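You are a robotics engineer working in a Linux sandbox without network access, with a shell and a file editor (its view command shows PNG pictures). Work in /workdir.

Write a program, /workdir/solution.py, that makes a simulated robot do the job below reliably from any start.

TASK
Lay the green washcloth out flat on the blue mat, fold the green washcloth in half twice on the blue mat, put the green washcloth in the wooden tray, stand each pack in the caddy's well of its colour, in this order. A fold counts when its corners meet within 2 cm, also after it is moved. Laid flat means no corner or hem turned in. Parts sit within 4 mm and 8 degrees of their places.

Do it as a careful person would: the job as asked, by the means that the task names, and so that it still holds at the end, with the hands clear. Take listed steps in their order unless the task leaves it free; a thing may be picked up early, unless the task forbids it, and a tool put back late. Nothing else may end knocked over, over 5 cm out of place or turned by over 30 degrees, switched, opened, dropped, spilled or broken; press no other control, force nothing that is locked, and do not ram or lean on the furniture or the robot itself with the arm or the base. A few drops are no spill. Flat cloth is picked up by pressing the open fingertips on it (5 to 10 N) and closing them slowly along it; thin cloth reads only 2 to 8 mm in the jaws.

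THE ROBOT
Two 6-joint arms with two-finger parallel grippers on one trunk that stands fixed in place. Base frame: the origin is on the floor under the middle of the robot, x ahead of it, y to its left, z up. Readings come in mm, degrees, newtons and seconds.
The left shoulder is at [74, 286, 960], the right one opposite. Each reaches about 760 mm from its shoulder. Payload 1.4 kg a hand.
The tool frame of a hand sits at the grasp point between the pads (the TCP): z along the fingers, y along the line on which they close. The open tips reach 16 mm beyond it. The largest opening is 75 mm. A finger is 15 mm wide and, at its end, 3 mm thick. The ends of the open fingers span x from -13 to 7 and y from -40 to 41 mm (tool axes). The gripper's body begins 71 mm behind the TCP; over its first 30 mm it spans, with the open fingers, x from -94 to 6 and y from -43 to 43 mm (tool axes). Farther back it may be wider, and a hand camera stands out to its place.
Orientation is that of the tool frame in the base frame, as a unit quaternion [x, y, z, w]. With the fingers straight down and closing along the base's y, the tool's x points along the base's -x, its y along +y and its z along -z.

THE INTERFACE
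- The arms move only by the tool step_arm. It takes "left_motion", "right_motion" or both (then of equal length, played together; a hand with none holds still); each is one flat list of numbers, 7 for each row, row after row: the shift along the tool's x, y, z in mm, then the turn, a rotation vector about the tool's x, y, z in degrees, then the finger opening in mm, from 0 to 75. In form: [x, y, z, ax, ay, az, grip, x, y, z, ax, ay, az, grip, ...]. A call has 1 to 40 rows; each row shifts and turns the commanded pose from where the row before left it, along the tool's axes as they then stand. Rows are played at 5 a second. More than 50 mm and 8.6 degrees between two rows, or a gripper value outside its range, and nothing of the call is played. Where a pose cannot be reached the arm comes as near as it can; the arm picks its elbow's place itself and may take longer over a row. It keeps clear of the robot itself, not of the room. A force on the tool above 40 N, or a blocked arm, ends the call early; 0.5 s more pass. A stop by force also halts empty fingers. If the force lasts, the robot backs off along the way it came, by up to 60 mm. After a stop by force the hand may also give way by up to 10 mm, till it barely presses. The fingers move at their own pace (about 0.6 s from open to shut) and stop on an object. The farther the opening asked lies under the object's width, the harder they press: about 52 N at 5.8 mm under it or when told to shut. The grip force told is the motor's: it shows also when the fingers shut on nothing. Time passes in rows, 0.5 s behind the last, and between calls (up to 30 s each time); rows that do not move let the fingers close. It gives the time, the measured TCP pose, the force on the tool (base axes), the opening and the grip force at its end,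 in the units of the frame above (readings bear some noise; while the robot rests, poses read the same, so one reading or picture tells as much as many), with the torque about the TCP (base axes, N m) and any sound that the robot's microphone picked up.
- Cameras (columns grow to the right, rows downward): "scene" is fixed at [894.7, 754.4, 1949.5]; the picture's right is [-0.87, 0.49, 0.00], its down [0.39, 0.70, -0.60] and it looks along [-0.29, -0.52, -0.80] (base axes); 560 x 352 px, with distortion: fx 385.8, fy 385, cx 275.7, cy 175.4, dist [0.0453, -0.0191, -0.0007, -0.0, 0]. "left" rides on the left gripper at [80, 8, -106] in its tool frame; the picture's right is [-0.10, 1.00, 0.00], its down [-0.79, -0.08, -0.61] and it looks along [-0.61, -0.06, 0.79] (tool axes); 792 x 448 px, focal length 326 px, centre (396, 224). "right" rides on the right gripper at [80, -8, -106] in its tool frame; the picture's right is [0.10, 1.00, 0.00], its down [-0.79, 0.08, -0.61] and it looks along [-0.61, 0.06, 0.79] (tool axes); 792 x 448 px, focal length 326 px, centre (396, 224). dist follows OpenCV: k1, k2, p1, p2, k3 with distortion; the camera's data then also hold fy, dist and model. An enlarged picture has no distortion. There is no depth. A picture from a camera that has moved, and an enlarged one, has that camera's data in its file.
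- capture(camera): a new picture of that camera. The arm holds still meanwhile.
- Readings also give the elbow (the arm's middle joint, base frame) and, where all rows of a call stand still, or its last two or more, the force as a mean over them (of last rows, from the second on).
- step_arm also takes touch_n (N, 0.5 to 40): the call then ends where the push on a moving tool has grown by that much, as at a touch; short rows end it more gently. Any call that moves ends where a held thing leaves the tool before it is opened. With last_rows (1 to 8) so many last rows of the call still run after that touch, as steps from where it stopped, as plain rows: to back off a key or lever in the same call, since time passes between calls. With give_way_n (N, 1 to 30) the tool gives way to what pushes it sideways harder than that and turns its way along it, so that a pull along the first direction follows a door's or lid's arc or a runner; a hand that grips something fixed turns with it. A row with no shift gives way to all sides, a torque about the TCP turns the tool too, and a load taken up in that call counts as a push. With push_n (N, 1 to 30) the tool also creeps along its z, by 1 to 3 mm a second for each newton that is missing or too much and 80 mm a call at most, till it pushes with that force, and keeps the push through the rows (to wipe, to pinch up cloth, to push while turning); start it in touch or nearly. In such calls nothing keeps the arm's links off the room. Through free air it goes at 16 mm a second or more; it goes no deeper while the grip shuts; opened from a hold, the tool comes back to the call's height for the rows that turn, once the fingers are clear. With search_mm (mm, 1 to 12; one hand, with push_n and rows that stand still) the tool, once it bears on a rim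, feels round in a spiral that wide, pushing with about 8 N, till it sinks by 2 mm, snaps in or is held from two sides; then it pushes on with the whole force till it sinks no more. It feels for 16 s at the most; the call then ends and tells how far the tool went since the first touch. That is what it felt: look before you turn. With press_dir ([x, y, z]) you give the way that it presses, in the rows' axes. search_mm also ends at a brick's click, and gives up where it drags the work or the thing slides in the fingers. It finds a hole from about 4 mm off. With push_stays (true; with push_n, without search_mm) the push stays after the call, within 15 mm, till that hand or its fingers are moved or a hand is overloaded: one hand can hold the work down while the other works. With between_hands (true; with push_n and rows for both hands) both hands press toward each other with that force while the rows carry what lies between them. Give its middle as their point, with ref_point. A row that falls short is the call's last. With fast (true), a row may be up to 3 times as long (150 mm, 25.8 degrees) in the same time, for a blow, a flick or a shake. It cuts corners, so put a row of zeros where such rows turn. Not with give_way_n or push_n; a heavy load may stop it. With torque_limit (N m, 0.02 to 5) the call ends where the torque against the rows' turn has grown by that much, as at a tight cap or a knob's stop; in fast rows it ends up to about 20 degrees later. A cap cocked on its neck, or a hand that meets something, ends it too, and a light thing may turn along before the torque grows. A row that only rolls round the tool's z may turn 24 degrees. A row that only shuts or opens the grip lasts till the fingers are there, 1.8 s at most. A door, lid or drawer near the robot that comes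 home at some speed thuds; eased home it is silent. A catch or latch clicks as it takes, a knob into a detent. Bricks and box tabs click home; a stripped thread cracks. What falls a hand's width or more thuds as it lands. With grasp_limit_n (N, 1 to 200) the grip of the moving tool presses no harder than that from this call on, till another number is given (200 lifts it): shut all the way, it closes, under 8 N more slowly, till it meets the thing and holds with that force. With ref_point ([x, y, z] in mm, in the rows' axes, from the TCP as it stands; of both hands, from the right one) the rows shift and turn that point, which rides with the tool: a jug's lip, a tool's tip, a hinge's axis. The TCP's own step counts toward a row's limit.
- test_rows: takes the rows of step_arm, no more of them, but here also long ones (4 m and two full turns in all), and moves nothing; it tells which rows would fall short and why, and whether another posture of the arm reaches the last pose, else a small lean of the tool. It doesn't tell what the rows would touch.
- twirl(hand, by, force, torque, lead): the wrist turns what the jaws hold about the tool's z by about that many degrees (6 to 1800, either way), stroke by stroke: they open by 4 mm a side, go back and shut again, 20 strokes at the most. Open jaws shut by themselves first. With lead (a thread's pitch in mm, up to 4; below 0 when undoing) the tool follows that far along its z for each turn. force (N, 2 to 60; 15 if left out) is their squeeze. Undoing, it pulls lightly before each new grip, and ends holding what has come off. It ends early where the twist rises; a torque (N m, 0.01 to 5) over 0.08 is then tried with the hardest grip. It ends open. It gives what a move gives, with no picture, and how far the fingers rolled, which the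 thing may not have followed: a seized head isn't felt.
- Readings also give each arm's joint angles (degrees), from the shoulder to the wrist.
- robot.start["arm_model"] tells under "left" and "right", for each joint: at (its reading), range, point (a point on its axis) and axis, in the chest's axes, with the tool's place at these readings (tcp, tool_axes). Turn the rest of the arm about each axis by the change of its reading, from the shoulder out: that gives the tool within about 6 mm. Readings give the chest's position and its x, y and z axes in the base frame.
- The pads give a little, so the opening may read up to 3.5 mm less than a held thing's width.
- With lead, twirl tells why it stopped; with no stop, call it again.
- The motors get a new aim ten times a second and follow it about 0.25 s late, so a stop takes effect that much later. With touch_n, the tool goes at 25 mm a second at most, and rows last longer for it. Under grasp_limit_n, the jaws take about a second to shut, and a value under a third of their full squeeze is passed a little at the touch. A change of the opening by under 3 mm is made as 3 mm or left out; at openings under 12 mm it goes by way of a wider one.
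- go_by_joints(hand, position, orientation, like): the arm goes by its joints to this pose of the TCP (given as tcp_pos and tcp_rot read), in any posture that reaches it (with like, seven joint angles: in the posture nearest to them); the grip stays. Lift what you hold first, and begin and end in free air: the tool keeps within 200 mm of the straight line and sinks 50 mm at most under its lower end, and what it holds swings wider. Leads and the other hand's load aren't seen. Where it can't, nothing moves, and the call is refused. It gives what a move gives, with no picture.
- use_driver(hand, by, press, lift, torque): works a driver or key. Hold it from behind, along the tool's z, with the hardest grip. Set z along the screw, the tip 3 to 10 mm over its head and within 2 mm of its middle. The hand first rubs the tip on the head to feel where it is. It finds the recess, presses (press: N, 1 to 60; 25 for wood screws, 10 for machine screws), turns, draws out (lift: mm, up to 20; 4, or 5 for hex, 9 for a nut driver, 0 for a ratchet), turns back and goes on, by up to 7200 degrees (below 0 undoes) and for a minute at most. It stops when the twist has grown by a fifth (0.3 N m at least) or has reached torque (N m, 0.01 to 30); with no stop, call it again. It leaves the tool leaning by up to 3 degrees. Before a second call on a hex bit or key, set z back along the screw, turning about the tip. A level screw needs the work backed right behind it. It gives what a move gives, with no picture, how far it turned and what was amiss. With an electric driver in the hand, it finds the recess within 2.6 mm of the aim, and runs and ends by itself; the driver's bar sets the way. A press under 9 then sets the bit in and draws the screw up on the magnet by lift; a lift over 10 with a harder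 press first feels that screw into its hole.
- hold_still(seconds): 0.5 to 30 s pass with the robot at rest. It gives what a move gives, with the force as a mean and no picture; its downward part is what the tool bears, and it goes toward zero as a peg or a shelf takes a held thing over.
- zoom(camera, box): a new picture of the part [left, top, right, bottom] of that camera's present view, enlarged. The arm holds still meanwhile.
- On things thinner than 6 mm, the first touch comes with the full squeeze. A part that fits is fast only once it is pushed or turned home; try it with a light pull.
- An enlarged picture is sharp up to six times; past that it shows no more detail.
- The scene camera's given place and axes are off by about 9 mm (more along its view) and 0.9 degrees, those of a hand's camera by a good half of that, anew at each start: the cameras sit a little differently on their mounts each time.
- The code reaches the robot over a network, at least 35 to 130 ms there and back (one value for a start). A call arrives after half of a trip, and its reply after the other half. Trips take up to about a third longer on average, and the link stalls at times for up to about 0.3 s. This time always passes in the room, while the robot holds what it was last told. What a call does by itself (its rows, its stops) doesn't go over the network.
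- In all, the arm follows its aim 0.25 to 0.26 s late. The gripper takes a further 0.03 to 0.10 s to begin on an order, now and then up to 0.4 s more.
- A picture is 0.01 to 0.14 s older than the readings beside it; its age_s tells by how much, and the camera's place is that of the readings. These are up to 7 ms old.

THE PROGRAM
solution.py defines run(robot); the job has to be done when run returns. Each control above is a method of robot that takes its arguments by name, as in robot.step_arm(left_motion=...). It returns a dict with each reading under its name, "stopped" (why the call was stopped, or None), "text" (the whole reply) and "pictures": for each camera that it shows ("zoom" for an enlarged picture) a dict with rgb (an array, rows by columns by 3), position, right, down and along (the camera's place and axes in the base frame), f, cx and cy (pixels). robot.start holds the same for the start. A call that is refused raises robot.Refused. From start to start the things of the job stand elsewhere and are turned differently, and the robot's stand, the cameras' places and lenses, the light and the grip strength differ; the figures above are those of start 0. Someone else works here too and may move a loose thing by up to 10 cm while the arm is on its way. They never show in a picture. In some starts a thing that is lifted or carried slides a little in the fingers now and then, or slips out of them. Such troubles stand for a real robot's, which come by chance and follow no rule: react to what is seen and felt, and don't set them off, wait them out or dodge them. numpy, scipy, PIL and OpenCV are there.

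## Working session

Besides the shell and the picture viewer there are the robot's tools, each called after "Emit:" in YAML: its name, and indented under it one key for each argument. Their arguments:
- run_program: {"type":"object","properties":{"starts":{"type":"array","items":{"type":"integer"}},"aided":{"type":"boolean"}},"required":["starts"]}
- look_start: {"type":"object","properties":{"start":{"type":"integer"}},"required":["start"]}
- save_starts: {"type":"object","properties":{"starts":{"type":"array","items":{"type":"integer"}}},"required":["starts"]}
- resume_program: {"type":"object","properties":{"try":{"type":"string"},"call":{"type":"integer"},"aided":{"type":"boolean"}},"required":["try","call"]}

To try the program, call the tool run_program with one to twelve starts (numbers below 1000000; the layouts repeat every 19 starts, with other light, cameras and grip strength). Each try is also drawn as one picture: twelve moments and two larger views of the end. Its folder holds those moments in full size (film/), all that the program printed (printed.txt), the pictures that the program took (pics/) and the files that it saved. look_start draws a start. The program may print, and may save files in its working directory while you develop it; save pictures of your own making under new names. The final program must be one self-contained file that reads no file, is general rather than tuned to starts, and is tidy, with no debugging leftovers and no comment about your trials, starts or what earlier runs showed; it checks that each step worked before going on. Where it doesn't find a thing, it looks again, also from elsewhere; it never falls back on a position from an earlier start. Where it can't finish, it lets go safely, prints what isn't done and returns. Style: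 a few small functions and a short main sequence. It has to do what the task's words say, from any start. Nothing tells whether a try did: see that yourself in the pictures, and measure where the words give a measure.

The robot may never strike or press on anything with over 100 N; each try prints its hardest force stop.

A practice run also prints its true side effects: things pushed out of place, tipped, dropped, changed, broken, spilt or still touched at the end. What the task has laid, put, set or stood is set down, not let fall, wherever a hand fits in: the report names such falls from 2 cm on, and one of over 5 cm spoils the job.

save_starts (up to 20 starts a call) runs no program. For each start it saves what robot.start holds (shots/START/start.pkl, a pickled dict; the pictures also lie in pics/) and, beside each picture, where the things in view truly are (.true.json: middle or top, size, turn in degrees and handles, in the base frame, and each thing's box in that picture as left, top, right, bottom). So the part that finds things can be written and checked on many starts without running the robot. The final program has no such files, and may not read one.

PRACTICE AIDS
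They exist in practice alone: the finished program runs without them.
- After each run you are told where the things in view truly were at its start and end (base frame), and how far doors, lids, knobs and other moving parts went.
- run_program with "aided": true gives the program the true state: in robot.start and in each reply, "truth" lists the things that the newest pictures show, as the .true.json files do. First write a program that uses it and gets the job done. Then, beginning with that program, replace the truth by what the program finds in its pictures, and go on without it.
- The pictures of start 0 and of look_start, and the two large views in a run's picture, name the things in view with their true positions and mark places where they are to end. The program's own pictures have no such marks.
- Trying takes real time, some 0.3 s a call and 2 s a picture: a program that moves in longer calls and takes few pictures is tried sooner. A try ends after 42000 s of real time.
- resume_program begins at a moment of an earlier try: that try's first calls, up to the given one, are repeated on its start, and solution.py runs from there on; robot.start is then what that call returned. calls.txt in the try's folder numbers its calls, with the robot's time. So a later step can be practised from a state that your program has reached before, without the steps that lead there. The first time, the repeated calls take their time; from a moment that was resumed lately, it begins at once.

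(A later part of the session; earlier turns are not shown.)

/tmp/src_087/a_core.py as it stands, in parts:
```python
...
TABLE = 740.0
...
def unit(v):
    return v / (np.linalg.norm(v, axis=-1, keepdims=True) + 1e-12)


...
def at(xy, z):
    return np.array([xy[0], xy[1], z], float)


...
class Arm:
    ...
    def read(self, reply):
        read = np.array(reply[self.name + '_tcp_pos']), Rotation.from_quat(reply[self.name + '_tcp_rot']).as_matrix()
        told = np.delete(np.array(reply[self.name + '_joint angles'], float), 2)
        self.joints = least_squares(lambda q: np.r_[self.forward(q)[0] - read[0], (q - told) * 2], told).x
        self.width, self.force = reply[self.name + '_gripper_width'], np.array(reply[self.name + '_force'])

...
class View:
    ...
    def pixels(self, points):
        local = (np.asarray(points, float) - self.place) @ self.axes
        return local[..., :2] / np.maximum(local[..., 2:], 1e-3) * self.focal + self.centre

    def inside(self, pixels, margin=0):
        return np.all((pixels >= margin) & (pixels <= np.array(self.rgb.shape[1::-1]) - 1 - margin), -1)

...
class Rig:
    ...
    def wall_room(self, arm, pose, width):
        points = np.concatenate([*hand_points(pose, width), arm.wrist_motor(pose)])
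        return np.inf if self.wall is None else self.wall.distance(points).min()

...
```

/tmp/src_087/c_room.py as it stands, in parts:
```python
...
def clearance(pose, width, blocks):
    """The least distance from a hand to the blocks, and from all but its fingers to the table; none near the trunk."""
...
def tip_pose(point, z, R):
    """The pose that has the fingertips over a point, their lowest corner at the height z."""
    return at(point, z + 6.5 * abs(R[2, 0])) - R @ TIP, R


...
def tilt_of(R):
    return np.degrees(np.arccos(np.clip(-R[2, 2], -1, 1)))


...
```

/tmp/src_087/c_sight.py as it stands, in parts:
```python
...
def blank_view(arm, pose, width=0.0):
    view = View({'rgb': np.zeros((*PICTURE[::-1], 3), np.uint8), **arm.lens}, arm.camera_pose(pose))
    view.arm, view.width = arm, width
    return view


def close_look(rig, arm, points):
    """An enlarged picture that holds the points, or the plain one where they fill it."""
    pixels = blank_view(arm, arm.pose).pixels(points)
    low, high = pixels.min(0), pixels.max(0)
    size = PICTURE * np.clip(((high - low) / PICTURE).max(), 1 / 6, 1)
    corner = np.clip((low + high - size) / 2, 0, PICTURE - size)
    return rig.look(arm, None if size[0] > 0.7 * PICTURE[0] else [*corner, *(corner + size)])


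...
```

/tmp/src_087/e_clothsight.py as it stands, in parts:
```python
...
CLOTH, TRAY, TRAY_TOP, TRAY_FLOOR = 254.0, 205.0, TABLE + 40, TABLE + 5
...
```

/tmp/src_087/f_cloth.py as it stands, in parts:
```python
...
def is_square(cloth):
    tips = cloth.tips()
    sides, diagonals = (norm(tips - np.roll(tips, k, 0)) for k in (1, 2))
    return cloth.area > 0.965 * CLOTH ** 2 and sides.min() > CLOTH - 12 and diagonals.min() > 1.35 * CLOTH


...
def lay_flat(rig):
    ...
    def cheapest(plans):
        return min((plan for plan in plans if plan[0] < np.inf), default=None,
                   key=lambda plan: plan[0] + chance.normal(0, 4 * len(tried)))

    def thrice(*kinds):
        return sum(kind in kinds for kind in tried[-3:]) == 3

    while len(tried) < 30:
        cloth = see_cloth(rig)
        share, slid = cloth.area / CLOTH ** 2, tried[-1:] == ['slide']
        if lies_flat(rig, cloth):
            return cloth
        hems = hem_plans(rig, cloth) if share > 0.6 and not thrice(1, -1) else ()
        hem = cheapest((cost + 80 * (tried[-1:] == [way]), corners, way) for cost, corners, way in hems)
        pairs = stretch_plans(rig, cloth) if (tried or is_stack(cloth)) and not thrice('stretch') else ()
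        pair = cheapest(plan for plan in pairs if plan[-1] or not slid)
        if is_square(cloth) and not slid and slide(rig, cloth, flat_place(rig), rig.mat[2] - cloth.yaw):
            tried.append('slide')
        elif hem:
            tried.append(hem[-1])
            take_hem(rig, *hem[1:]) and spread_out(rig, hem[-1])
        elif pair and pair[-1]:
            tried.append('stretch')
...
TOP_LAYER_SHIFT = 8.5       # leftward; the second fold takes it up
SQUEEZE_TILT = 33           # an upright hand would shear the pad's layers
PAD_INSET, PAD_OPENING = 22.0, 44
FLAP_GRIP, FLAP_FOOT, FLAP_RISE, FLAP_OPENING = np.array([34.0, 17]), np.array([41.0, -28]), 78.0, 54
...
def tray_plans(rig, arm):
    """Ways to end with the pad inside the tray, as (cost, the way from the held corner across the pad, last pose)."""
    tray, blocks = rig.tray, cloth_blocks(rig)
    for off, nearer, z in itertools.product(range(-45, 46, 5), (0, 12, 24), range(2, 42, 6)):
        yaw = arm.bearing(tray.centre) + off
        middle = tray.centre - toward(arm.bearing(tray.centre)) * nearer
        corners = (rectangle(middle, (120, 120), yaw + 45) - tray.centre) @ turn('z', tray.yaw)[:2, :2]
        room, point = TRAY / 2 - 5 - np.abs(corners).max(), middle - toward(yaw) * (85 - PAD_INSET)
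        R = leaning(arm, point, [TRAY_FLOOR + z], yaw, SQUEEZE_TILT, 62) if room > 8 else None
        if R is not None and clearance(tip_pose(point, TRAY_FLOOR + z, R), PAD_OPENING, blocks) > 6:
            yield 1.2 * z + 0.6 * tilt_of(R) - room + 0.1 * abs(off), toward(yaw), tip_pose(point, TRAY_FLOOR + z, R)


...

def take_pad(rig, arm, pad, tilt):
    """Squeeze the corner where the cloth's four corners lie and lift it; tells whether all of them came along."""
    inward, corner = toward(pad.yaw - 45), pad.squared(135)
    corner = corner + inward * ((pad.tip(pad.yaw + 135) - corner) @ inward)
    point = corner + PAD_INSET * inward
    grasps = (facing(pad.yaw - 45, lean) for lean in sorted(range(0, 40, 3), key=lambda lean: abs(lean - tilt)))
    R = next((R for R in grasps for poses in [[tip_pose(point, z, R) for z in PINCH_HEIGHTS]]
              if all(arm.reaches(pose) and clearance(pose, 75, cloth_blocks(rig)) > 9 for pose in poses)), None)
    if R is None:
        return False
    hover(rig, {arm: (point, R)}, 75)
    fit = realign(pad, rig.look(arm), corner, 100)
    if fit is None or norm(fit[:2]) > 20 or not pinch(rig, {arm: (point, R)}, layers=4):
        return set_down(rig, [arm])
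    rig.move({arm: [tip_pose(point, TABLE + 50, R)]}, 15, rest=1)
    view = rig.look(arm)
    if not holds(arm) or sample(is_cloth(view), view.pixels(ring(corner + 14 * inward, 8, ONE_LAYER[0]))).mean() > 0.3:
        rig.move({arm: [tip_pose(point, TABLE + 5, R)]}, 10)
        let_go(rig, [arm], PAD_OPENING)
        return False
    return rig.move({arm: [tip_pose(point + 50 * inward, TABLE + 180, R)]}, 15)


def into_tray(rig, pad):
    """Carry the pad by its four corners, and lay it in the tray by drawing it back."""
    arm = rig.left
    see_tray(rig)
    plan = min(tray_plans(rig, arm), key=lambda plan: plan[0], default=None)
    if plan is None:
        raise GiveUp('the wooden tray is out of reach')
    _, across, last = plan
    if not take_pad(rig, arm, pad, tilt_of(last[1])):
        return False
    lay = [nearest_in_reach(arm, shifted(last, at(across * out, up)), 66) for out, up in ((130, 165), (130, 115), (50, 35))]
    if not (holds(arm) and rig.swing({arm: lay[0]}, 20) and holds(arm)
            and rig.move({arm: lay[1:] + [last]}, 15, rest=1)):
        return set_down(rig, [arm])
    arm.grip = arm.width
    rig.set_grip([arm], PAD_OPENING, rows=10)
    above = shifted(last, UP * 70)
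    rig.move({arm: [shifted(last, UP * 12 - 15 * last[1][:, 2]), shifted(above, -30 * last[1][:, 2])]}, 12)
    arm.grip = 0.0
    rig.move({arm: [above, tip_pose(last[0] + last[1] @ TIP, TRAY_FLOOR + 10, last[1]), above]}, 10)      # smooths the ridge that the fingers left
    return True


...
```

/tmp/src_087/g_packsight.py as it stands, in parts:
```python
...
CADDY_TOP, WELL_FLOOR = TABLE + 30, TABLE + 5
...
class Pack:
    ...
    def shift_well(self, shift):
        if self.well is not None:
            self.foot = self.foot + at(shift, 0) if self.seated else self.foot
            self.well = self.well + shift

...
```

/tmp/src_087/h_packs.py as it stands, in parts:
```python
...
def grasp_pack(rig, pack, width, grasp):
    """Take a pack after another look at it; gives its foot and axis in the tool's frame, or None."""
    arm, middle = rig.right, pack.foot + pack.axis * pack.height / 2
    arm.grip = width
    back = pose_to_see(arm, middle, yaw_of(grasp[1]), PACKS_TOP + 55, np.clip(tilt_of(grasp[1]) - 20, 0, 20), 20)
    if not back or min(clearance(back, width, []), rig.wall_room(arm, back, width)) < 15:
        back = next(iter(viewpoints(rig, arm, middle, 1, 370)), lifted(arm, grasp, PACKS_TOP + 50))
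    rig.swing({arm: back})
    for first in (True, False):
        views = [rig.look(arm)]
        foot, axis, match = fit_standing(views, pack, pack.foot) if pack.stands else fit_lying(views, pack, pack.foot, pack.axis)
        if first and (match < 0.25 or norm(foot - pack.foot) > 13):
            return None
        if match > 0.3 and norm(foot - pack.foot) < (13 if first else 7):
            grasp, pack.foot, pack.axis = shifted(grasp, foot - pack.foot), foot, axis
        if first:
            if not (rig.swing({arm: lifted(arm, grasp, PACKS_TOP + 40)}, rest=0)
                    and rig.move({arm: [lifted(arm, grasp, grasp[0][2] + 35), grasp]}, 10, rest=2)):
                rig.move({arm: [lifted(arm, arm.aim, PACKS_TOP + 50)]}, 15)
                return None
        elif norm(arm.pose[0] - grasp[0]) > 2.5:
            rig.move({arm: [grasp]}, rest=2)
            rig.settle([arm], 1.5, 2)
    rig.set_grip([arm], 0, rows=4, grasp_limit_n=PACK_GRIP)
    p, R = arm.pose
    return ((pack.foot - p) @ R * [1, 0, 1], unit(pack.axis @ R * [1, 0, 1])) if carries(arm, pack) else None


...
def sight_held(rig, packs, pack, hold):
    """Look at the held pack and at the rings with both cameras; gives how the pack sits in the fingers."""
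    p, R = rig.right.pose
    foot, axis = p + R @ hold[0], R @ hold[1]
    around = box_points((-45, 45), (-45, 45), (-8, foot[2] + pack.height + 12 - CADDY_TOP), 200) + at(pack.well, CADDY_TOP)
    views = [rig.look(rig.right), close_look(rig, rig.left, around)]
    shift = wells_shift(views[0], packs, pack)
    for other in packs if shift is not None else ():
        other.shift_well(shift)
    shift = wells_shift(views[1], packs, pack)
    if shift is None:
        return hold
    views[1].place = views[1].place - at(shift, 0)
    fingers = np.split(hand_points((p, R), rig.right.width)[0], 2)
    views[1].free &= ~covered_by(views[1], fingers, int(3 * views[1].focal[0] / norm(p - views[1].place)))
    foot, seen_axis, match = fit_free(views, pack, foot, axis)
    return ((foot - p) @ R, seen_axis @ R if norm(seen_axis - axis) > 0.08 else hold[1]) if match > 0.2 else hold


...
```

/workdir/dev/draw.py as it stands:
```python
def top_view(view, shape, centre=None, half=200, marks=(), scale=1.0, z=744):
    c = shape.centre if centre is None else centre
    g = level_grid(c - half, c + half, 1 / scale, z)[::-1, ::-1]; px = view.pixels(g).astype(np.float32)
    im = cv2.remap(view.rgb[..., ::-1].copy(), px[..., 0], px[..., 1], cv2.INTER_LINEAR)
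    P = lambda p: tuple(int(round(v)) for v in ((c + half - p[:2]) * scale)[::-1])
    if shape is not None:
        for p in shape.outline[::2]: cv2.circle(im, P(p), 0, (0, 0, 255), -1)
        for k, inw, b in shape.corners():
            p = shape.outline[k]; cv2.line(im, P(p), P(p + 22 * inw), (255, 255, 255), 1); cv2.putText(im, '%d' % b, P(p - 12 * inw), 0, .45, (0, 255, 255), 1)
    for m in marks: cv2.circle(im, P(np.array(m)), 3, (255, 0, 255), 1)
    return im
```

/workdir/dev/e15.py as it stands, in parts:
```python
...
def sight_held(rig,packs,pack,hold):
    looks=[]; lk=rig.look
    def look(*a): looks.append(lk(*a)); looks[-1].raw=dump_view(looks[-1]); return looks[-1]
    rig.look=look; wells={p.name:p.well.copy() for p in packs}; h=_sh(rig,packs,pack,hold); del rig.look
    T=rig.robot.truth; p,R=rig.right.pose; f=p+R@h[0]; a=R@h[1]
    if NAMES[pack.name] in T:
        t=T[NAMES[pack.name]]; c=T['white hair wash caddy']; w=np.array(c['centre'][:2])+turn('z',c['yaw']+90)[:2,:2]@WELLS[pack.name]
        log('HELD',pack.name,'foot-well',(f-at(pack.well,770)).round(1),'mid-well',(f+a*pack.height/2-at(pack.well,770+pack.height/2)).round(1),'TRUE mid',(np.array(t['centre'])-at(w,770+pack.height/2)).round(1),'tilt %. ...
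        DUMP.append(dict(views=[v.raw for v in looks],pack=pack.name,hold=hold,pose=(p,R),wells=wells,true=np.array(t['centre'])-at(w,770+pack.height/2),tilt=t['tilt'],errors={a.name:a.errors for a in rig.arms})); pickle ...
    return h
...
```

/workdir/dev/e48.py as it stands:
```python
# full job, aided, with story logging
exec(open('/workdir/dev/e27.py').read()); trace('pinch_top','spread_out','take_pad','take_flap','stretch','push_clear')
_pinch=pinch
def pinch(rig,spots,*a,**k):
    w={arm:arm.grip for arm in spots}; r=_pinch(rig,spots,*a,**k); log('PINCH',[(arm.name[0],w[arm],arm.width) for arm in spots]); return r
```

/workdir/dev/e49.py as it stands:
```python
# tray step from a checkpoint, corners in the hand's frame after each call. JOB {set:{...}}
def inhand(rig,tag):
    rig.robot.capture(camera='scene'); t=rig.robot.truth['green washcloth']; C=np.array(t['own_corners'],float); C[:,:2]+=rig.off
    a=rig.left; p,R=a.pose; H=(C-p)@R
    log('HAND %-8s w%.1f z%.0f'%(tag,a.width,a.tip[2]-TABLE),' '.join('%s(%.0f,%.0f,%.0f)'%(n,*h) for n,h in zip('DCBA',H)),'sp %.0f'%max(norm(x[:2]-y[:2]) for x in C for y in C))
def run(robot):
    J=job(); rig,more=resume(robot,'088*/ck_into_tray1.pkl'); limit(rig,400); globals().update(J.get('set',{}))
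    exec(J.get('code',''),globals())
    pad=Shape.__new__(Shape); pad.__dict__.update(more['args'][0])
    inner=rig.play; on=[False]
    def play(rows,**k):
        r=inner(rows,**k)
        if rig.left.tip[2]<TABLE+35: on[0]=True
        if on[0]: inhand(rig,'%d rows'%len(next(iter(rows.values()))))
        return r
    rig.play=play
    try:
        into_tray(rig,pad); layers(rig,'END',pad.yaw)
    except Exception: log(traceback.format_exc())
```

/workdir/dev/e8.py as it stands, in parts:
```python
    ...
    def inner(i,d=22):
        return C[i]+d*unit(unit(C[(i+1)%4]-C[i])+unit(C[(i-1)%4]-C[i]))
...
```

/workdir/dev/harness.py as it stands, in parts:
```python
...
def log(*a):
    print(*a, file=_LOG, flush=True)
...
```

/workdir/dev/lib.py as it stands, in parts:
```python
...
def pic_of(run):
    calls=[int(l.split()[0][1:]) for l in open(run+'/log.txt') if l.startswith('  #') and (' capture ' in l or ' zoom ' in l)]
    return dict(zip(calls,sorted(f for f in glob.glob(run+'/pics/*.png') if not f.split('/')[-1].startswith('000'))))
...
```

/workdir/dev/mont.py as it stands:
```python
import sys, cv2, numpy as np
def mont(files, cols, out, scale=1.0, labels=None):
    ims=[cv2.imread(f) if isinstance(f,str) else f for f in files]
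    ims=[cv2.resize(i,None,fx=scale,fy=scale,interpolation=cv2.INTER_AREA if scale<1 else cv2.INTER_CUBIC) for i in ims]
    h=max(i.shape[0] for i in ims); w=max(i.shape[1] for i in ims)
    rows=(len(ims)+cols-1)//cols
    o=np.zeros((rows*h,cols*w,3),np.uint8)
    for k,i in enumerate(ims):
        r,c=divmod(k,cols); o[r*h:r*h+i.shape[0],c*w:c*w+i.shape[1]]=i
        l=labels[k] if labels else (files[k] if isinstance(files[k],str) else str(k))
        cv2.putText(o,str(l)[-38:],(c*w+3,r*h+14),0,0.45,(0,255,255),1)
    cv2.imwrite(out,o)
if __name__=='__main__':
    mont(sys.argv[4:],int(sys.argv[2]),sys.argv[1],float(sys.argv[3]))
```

```bash
cd /workdir && python3 - <<'EOF'
exec(open('dev/lib.py').read())
import re
run='runs/088_start22'; P=pic_of(run); L=open(run+'/log.txt').read().split('\n')
ims=[]
for k in [i for i,l in enumerate(L) if l.startswith('free_hem')][:6]:
    j=k
    while not L[j].startswith('  #') or 'capture' in L[j]: j-=1
    caps=[int(re.search(r'#(\d+)',l)[1]) for l in L[j:k] if 'capture' in l]
    print([l.split('->')[1] for l in L[j:k] if l.startswith('free_corner')])
    ims.append(cv2.resize(cv2.imread(P[caps[-1]]),None,fx=.55,fy=.55))
cv2.imwrite('/tmp/m.png',np.vstack([np.hstack(ims[:3]),np.hstack(ims[3:])]))
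EOF
awk '/CHECKPOINT packs/{f=1} f' runs/088_start20/log.txt | grep -E '^(move_pack|STOCK|push)|stopped|short' | sed -E "s/\(yellow teal purple orange green red\)//; s/\.[0-9]+//g; s/'//g; s/, 74[05]\], \)/]/g" | cut -c1-230
```

```text
[' None']
[' None']
[' None']
[' None']
[' None']
[' None']
STOCK [(yellow, [358, -404], (teal, [504, -526], (purple, [374, -253], (orange, [419, -516], (green, [395, -336], (red, [258, -535]]
move_pack ( purple 49 ([374, -253, 814] R(8,14)) ([547, -423, 819] R(-14,14))) -> True
move_pack ( teal 53 ([504, -526, 810] R(-57,49)) ([544, -360, 815] R(-37,49))) -> True
move_pack ( yellow 58 ([358, -404, 819] R(-19,14)) ([543, -300, 824] R(0,14))) -> True
  #253 t=460 rt=0 step_arm 13  r:[245, -532, 869] F[0, 0, 1] w56 right hand out of reach, approached as far as the arm can: row 2 (row 2: the arm would meet the robots body; short by 4 mm and 0 degrees)
move_pack ( red 56 ([258, -535, 797] R(-65,56)) ([478, -423, 802] R(-17,56))) -> False
STOCK [(yellow, [541, -291], (teal, [542, -354], (purple, [541, -418], (orange, [419, -516], (green, [395, -337], (red, [259, -533]]
move_pack ( red 56 ([259, -533, 797] R(-95,42)) ([480, -421, 802] R(-16,42))) -> True
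move_pack ( green 44 ([395, -337, 788] R(-6,14)) ([475, -363, 793] R(-9,14))) -> True
  #441 t=709 rt=2 step_arm 10  r:[408, -84, 909] F[1, 0, 0] w10 heard: thud stopped in row 9 (right hand): the held thing left the tool; the commanded pose is now the measured one
move_pack ( orange 63 ([419, -516, 788] R(-31,56)) ([473, -296, 793] R(0,56))) -> False
STOCK [(yellow, [565, -294], (teal, [557, -356], (purple, [551, -421], (orange, [384, -126, 762], [-0, -0, -0]), (green, [488, -352], (red, [485, -416]]
  #470 t=779 rt=2 step_arm 24  r:[350, -99, 898] F[-1, 0, -0] w20 heard: thud stopped in row 10 (right hand): the held thing left the tool; the commanded pose is now the measured one
move_pack ( orange 61 ([357, -143, 762] R(32,48)) ([380, -42, 774] R(-51,42))) -> False
STOCK [(yellow, [564, -293], (teal, [557, -356], (purple, [551, -420], (orange, [189, -177, 762], [1, -0, 0]), (green, [488, -353], (red, [485, -415]]
move_pack ( orange 61 ([222, -179, 762] R(-3,40)) ([380, -42, 774] R(39,50))) -> False
STOCK [(yellow, [563, -292], (teal, [556, -356], (purple, [552, -420], (orange, [188, -177, 762], [1, -0, 0]), (green, [488, -352], (red, [485, -415]]
move_pack ( orange 61 ([221, -179, 762] R(-3,40)) ([380, -42, 774] R(39,50))) -> False
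STOCK [(yellow, [564, -294], (teal, [556, -357], (purple, [551, -422], (orange, [189, -177, 762], [1, -0, 0]), (green, [488, -353], (red, [485, -417]]
move_pack ( orange 61 ([222, -179, 762] R(-3,40)) ([380, -42, 774] R(39,50))) -> False
STOCK [(yellow, [564, -293], (teal, [557, -356], (purple, [551, -419], (orange, [188, -177, 762], [1, -0, 0]), (green, [488, -352], (red, [485, -415]]
move_pack ( orange 61 ([221, -179, 762] R(-4,40)) ([380, -42, 774] R(39,50))) -> False
STOCK [(yellow, [563, -293], (teal, [556, -356], (purple, [549, -420], (orange, [189, -178, 762], [1, -0, 0]), (green, [488, -352], (red, [484, -415]]
move_pack ( orange 75 ([222, -179, 762] R(29,40)) ([380, -42, 774] R(39,50))) -> False
STOCK [(yellow, [563, -292], (teal, [556, -356], (purple, [550, -420], (orange, [384, -32], (green, [487, -352], (red, [485, -415]]
move_pack ( orange 63 ([384, -32, 788] R(40,14)) ([498, -291, 793] R(1,14))) -> True
STOCK [(yellow, [564, -294], (teal, [556, -357], (purple, [549, -420], (orange, [497, -289], (green, [488, -353], (red, [484, -416]]
```

View /tmp/m.png

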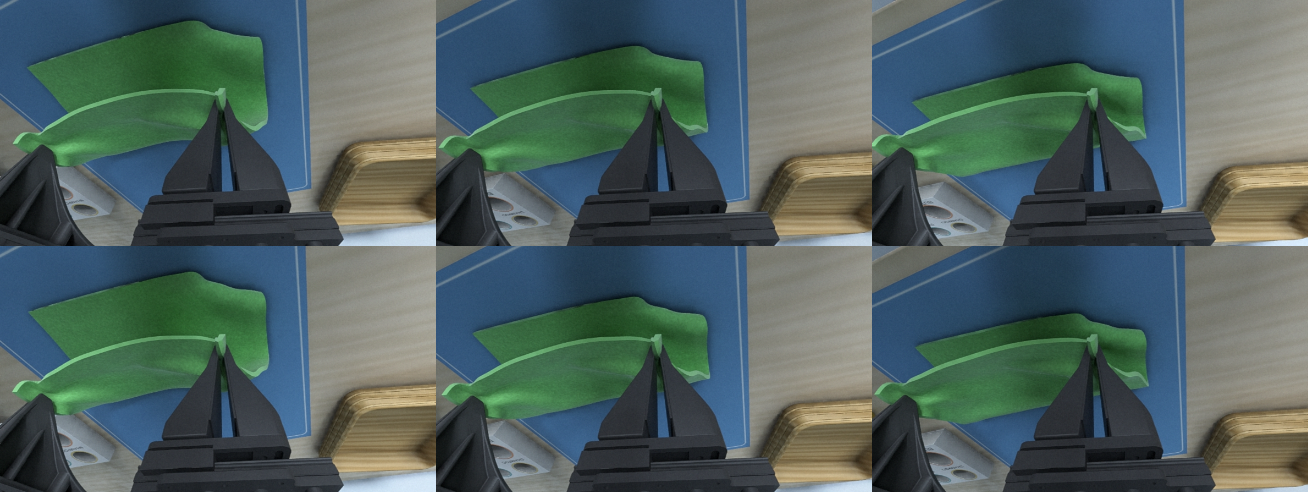

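```bash
cd /workdir && grep '^HELD orange' runs/088_start20/log.txt | head -14 | sed -E 's/foot-well/f/; s/mid-well/m/; s/HELD orange//' | cut -c1-150; grep -n '^HELD orange' runs/088_start20/log.txt | wc -l; awk '/^move_pack.* orange 61.*\[221/{print p3; print p2; print p1; exit} {p3=p2;p2=p1;p1=$0}' runs/088_start20/log.txt | cut -c1-150; grep -E '#(43[7-9]|44[01]|46[6-9]|470) ' runs/088_start20/log.txt | cut -c1-110
```

```text
 f [ 0.6  2.1 25.2] m [ 0.7  2.1 25.2] TRUE mid [ 1.5  1.  24.5] tilt 0.4 1 caddy [488.0, -360.0] -90.0
 f [-24.2   1.    8.9] m [-24.2   1.    8.9] TRUE mid [-0.5 -2.   4.5] tilt 0.0 0 caddy [488.0, -360.0] -90.0
 f [6.7 0.8 6.7] m [6.7 0.9 6.7] TRUE mid [24.5 -3.   2.5] tilt 0.2 0 caddy [488.0, -360.0] -90.0
 f [-5.5  0.7  6.2] m [-5.6  0.7  6.2] TRUE mid [16.5 -3.   0.5] tilt 0.1 1 caddy [488.0, -360.0] -90.0
 f [ 9.5 -6.9  6.1] m [ 9.6 -6.9  6.1] TRUE mid [21.5 -5.   0.5] tilt 0.0 2 caddy [489.0, -360.0] -90.0
 f [-11.7   6.2   6.1] m [-11.7   6.3   6.1] TRUE mid [11.5  2.   0.5] tilt 0.2 2 caddy [489.0, -360.0] -90.0
 f [ 8.6 -5.7  5.9] m [ 8.7 -5.7  5.9] TRUE mid [22.5 -4.   0.5] tilt 0.3 3 caddy [489.0, -360.0] -90.0
 f [-4.6 -2.8  5.3] m [-2.2 -2.1  5.2] TRUE mid [15.5  1.   0.5] tilt 5.2 2 caddy [489.0, -360.0] -90.0
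 f [2.9 0.5 5.7] m [2.9 0.6 5.7] TRUE mid [18.5  4.   0.5] tilt 0.2 3 caddy [489.0, -360.0] -90.0
 f [-6.1  1.8  4.7] m [-6.   1.7  4.7] TRUE mid [13.5  2.   0.5] tilt 0.1 3 caddy [489.0, -360.0] -90.0
 f [ 2.  -3.1  6.2] m [ 2.  -3.1  6.2] TRUE mid [18.5  0.   1.5] tilt 0.0 3 caddy [489.0, -360.0] -90.0
 f [-1.8 -0.2  5.1] m [-1.7 -0.2  5.1] TRUE mid [14.5  3.   0.5] tilt 0.1 3 caddy [489.0, -360.0] -90.0
 f [1.2 3.7 6.4] m [1.2 3.7 6.4] TRUE mid [16.5  6.   0.5] tilt 0.0 3 caddy [489.0, -360.0] -90.0
 f [0.8 2.  5.7] m [0.8 2.  5.7] TRUE mid [14.5  3.   0.5] tilt 0.1 3 caddy [489.0, -360.0] -90.0
26
  wells ['[567.3, -298.2]', '[562.5, -363.4]', '[556.6, -427.2]', '[498.9, -291.7]', '[493.6, -356.3]', '[487.9, -418.6]'] wall -540.0
  #506 t=880.9 rt=6.3 step_arm 24  r:[314.8, -173.7, 902.7] F[0.9, 0.8, 0.2] w60.5
  #507 t=880.9 rt=0.4 capture  {'camera': 'right'}
  #437 t=698.5 rt=2.6 step_arm 7  r:[510.0, -289.4, 802.5] F[-0.1, -0.1, 1.6] w43.3
  #438 t=700.3 rt=1.7 step_arm 6  r:[505.7, -290.4, 810.1] F[-0.2, 1.3, -0.7] w43.3
  #439 t=704.9 rt=3.8 step_arm 20  l:[288.2, 368.8, 998.1] F[0.4, 0.4, 0.2] w0.0
  #440 t=706.7 rt=1.5 step_arm 6  r:[506.9, -289.3, 912.0] F[-0.5, 0.7, -2.0] w43.3
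  #441 t=709.5 rt=2.2 step_arm 10  r:[408.1, -84.3, 909.7] F[1.4, 0.5, 0.3] w10.1 heard: thud stopped in row 9
  #466 t=771.2 rt=0.8 step_arm 4  r:[346.7, -146.8, 747.4] F[-6.5, -2.0, 8.4] w60.5
  #467 t=772.6 rt=0.8 step_arm 4  r:[346.9, -146.8, 747.2] F[-8.9, -2.9, 12.2] w60.5
  #468 t=774.7 rt=1.7 step_arm 5 {'grasp_limit_n': 36.0} r:[352.3, -143.7, 749.0] F[0.1, 0.4, -0.7] w43.7
  #469 t=776.9 rt=1.8 step_arm 8  r:[356.3, -145.3, 897.0] F[-0.4, 0.7, -1.2] w43.7
  #470 t=779.5 rt=2.1 step_arm 24  r:[350.0, -99.3, 898.8] F[-1.0, 0.5, -0.6] w20.7 heard: thud stopped in row
```

```bash
cd /workdir && python3 - <<'EOF'
exec(open('dev/lib.py').read())
import re
run='runs/088_start20'; P=pic_of(run); L=open(run+'/log.txt').read().split('\n')
ims=[]
for k in [i for i,l in enumerate(L) if l.startswith('HELD orange')][:2]:
    caps=[int(re.search(r'#(\d+)',l)[1]) for l in L[k-2:k]]
    ims.append(np.hstack([cv2.resize(cv2.imread(P[c]),(594,336)) for c in caps]))
cv2.imwrite('/tmp/m.png',np.vstack(ims))
EOF
grep -n "def ring_match" -A16 src/g_packsight.py; sed -n 130,138p src/g_packsight.py
```

```text
179:def ring_match(views, pack, centres, width=3.2):
180-    """For rows of places on the caddy's top: the summed evidence of the pack's ring there, and the points seen."""
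181-    round_ = toward(np.arange(0, 360, 12)).T
182-    total, count = 0, 0
183-    for view in views:
184-        tints, shown = [], True
185-        for out in (0, width, -width):
186-            flat = centres[:, None] + round_ * (pack.radius + 3.1 + out)
187-            pixels = view.pixels(np.concatenate([flat, np.full(flat.shape[:2] + (1,), CADDY_TOP)], -1))
188-            tints.append(np.stack([sample(prepare(view).tints[..., k], pixels) for k in range(3)], -1))
189-            shown = shown & view.inside(pixels, 1) & (sample(view.free, pixels) > 0.5)
190-        ridge = np.minimum(pack.likeness(tints[0] - tints[1]), np.maximum((tints[0] - tints[2]) @ pack.tint, 0) * 5)
191-        total, count = total + (ridge * shown).sum(1), count + shown.sum(1)
192-    return total, count
193-
194-
195-def fit_well(views, pack, place, step=1.5):
    best = np.zeros(5)
    for width, step in stages:
        best, match = climb(lambda x: outline_match(views, pack, *poses(x), width) - norm(x) / 500, best, [step] * 5, 5)
    feet, axes = poses(best[None])
    return feet[0], axes[0], match


def find_pack(views, pack, low, high):
    """Where the pack stands or lies within an area, as (foot, axis, match)."""
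```

View /tmp/m.png

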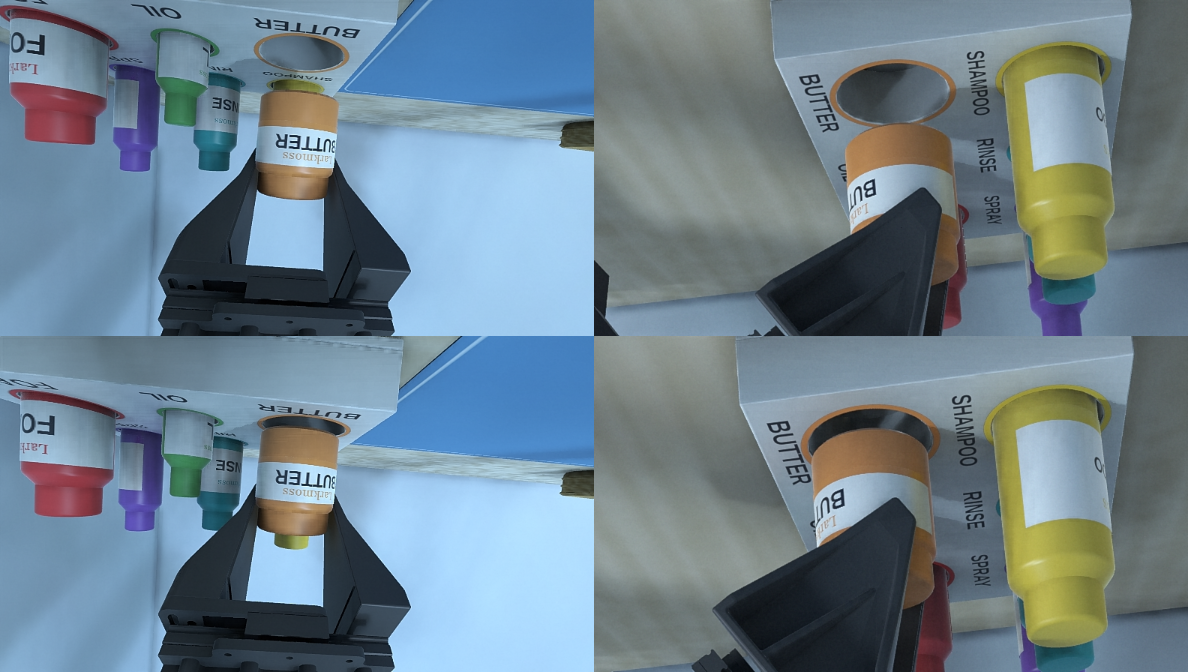

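```bash
cd /workdir && python3 - <<'EOF'
def sub(p,*pairs):
    s=open(p).read()
    for a,b in pairs:
        assert s.count(a)==1,(p,a,s.count(a)); s=s.replace(a,b)
    open(p,'w').write(s)
sub('src/h_packs.py',
('''    for other in packs if shift is not None else ():
        other.shift_well(shift)
''','''    ray = unit(at(pack.well, CADDY_TOP) - views[0].place)
    for other in packs if shift is not None else ():     # a flat view tells little of how far away the rings are
        other.shift_well(shift - ray[:2] * (shift @ ray[:2]) * np.clip(2 + 4 * ray[2], 0, 1))
'''),
('''    if not back or min(clearance(back, width, []), rig.wall_room(arm, back, width)) < 15:
''','''    if not (back and shows(arm, back, middle) and min(clearance(back, width, []), rig.wall_room(arm, back, width)) > 15):
'''))
sub('src/c_sight.py',('''def close_look(''','''def shows(arm, pose, point):
    view = blank_view(arm, pose)
    return view.inside(view.pixels(point), 40)


def close_look('''))
sub('src/f_cloth.py',
("sides.min() > CLOTH - 12 and diagonals.min() > 1.35 * CLOTH","sides.min() > CLOTH - 18 and diagonals.min() > 1.35 * CLOTH"),
("chance.normal(0, 4 * len(tried))","chance.normal(0, min(4 * len(tried), 20))"),
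('''    def thrice(*kinds):
        return sum(kind in kinds for kind in tried[-3:]) == 3
''','''    def repeated(count, *kinds):
        return sum(kind in kinds for kind in tried[-count:]) == count
'''),
("share > 0.6 and not thrice(1, -1)","share > 0.6 and not repeated(6 if share > 0.9 else 4, 1, -1)"),
("not thrice('stretch')","not repeated(3, 'stretch')"),
("SQUEEZE_TILT = 33           # an upright hand would shear the pad's layers\n","SQUEEZE_TILT, LAYING_TILT = 18, 30      # an upright hand shears the pad's layers, a flatter one misses the lowest\n"),
("yaw, SQUEEZE_TILT, 62)","yaw, LAYING_TILT, 62)"),
("def take_pad(rig, arm, pad, tilt):","def take_pad(rig, arm, pad):"),
("key=lambda lean: abs(lean - tilt)","key=lambda lean: abs(lean - SQUEEZE_TILT)"),
("take_pad(rig, arm, pad, tilt_of(last[1]))","take_pad(rig, arm, pad)"),
("tip_pose(point + 50 * inward, TABLE + 180, R)","tip_pose(point + 50 * inward, TABLE + 215, R)"),
("((130, 165), (130, 115), (50, 35))","((130, 200), (130, 115), (50, 35))"))
EOF
cat > dev/e51.py <<'EOF'
# cloth only, aided, story logging, corners in the hand during the tray step
exec(open('/workdir/dev/e48.py').read()); _run=run
exec(open('/workdir/dev/e49.py').read().split('def run(robot)')[0])
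_tp=take_pad
def take_pad(rig,*a):
    r=_tp(rig,*a); inhand(rig,'taken'); inner=rig.play; n=[0]
    def play(rows,**k):
        x=inner(rows,**k); n[0]+=1
        if n[0]<4: inhand(rig,'t%.0f'%tilt_of(rig.left.aim[1]))
        else: rig.play=inner
        return x
    rig.play=play; return r
stand_packs=lambda rig:None
run=_run
EOF
dev/build.sh dev/e51.py; python3 dev/undef.py
```

```text
built
undefined: {'inhand'}
unused: []
```

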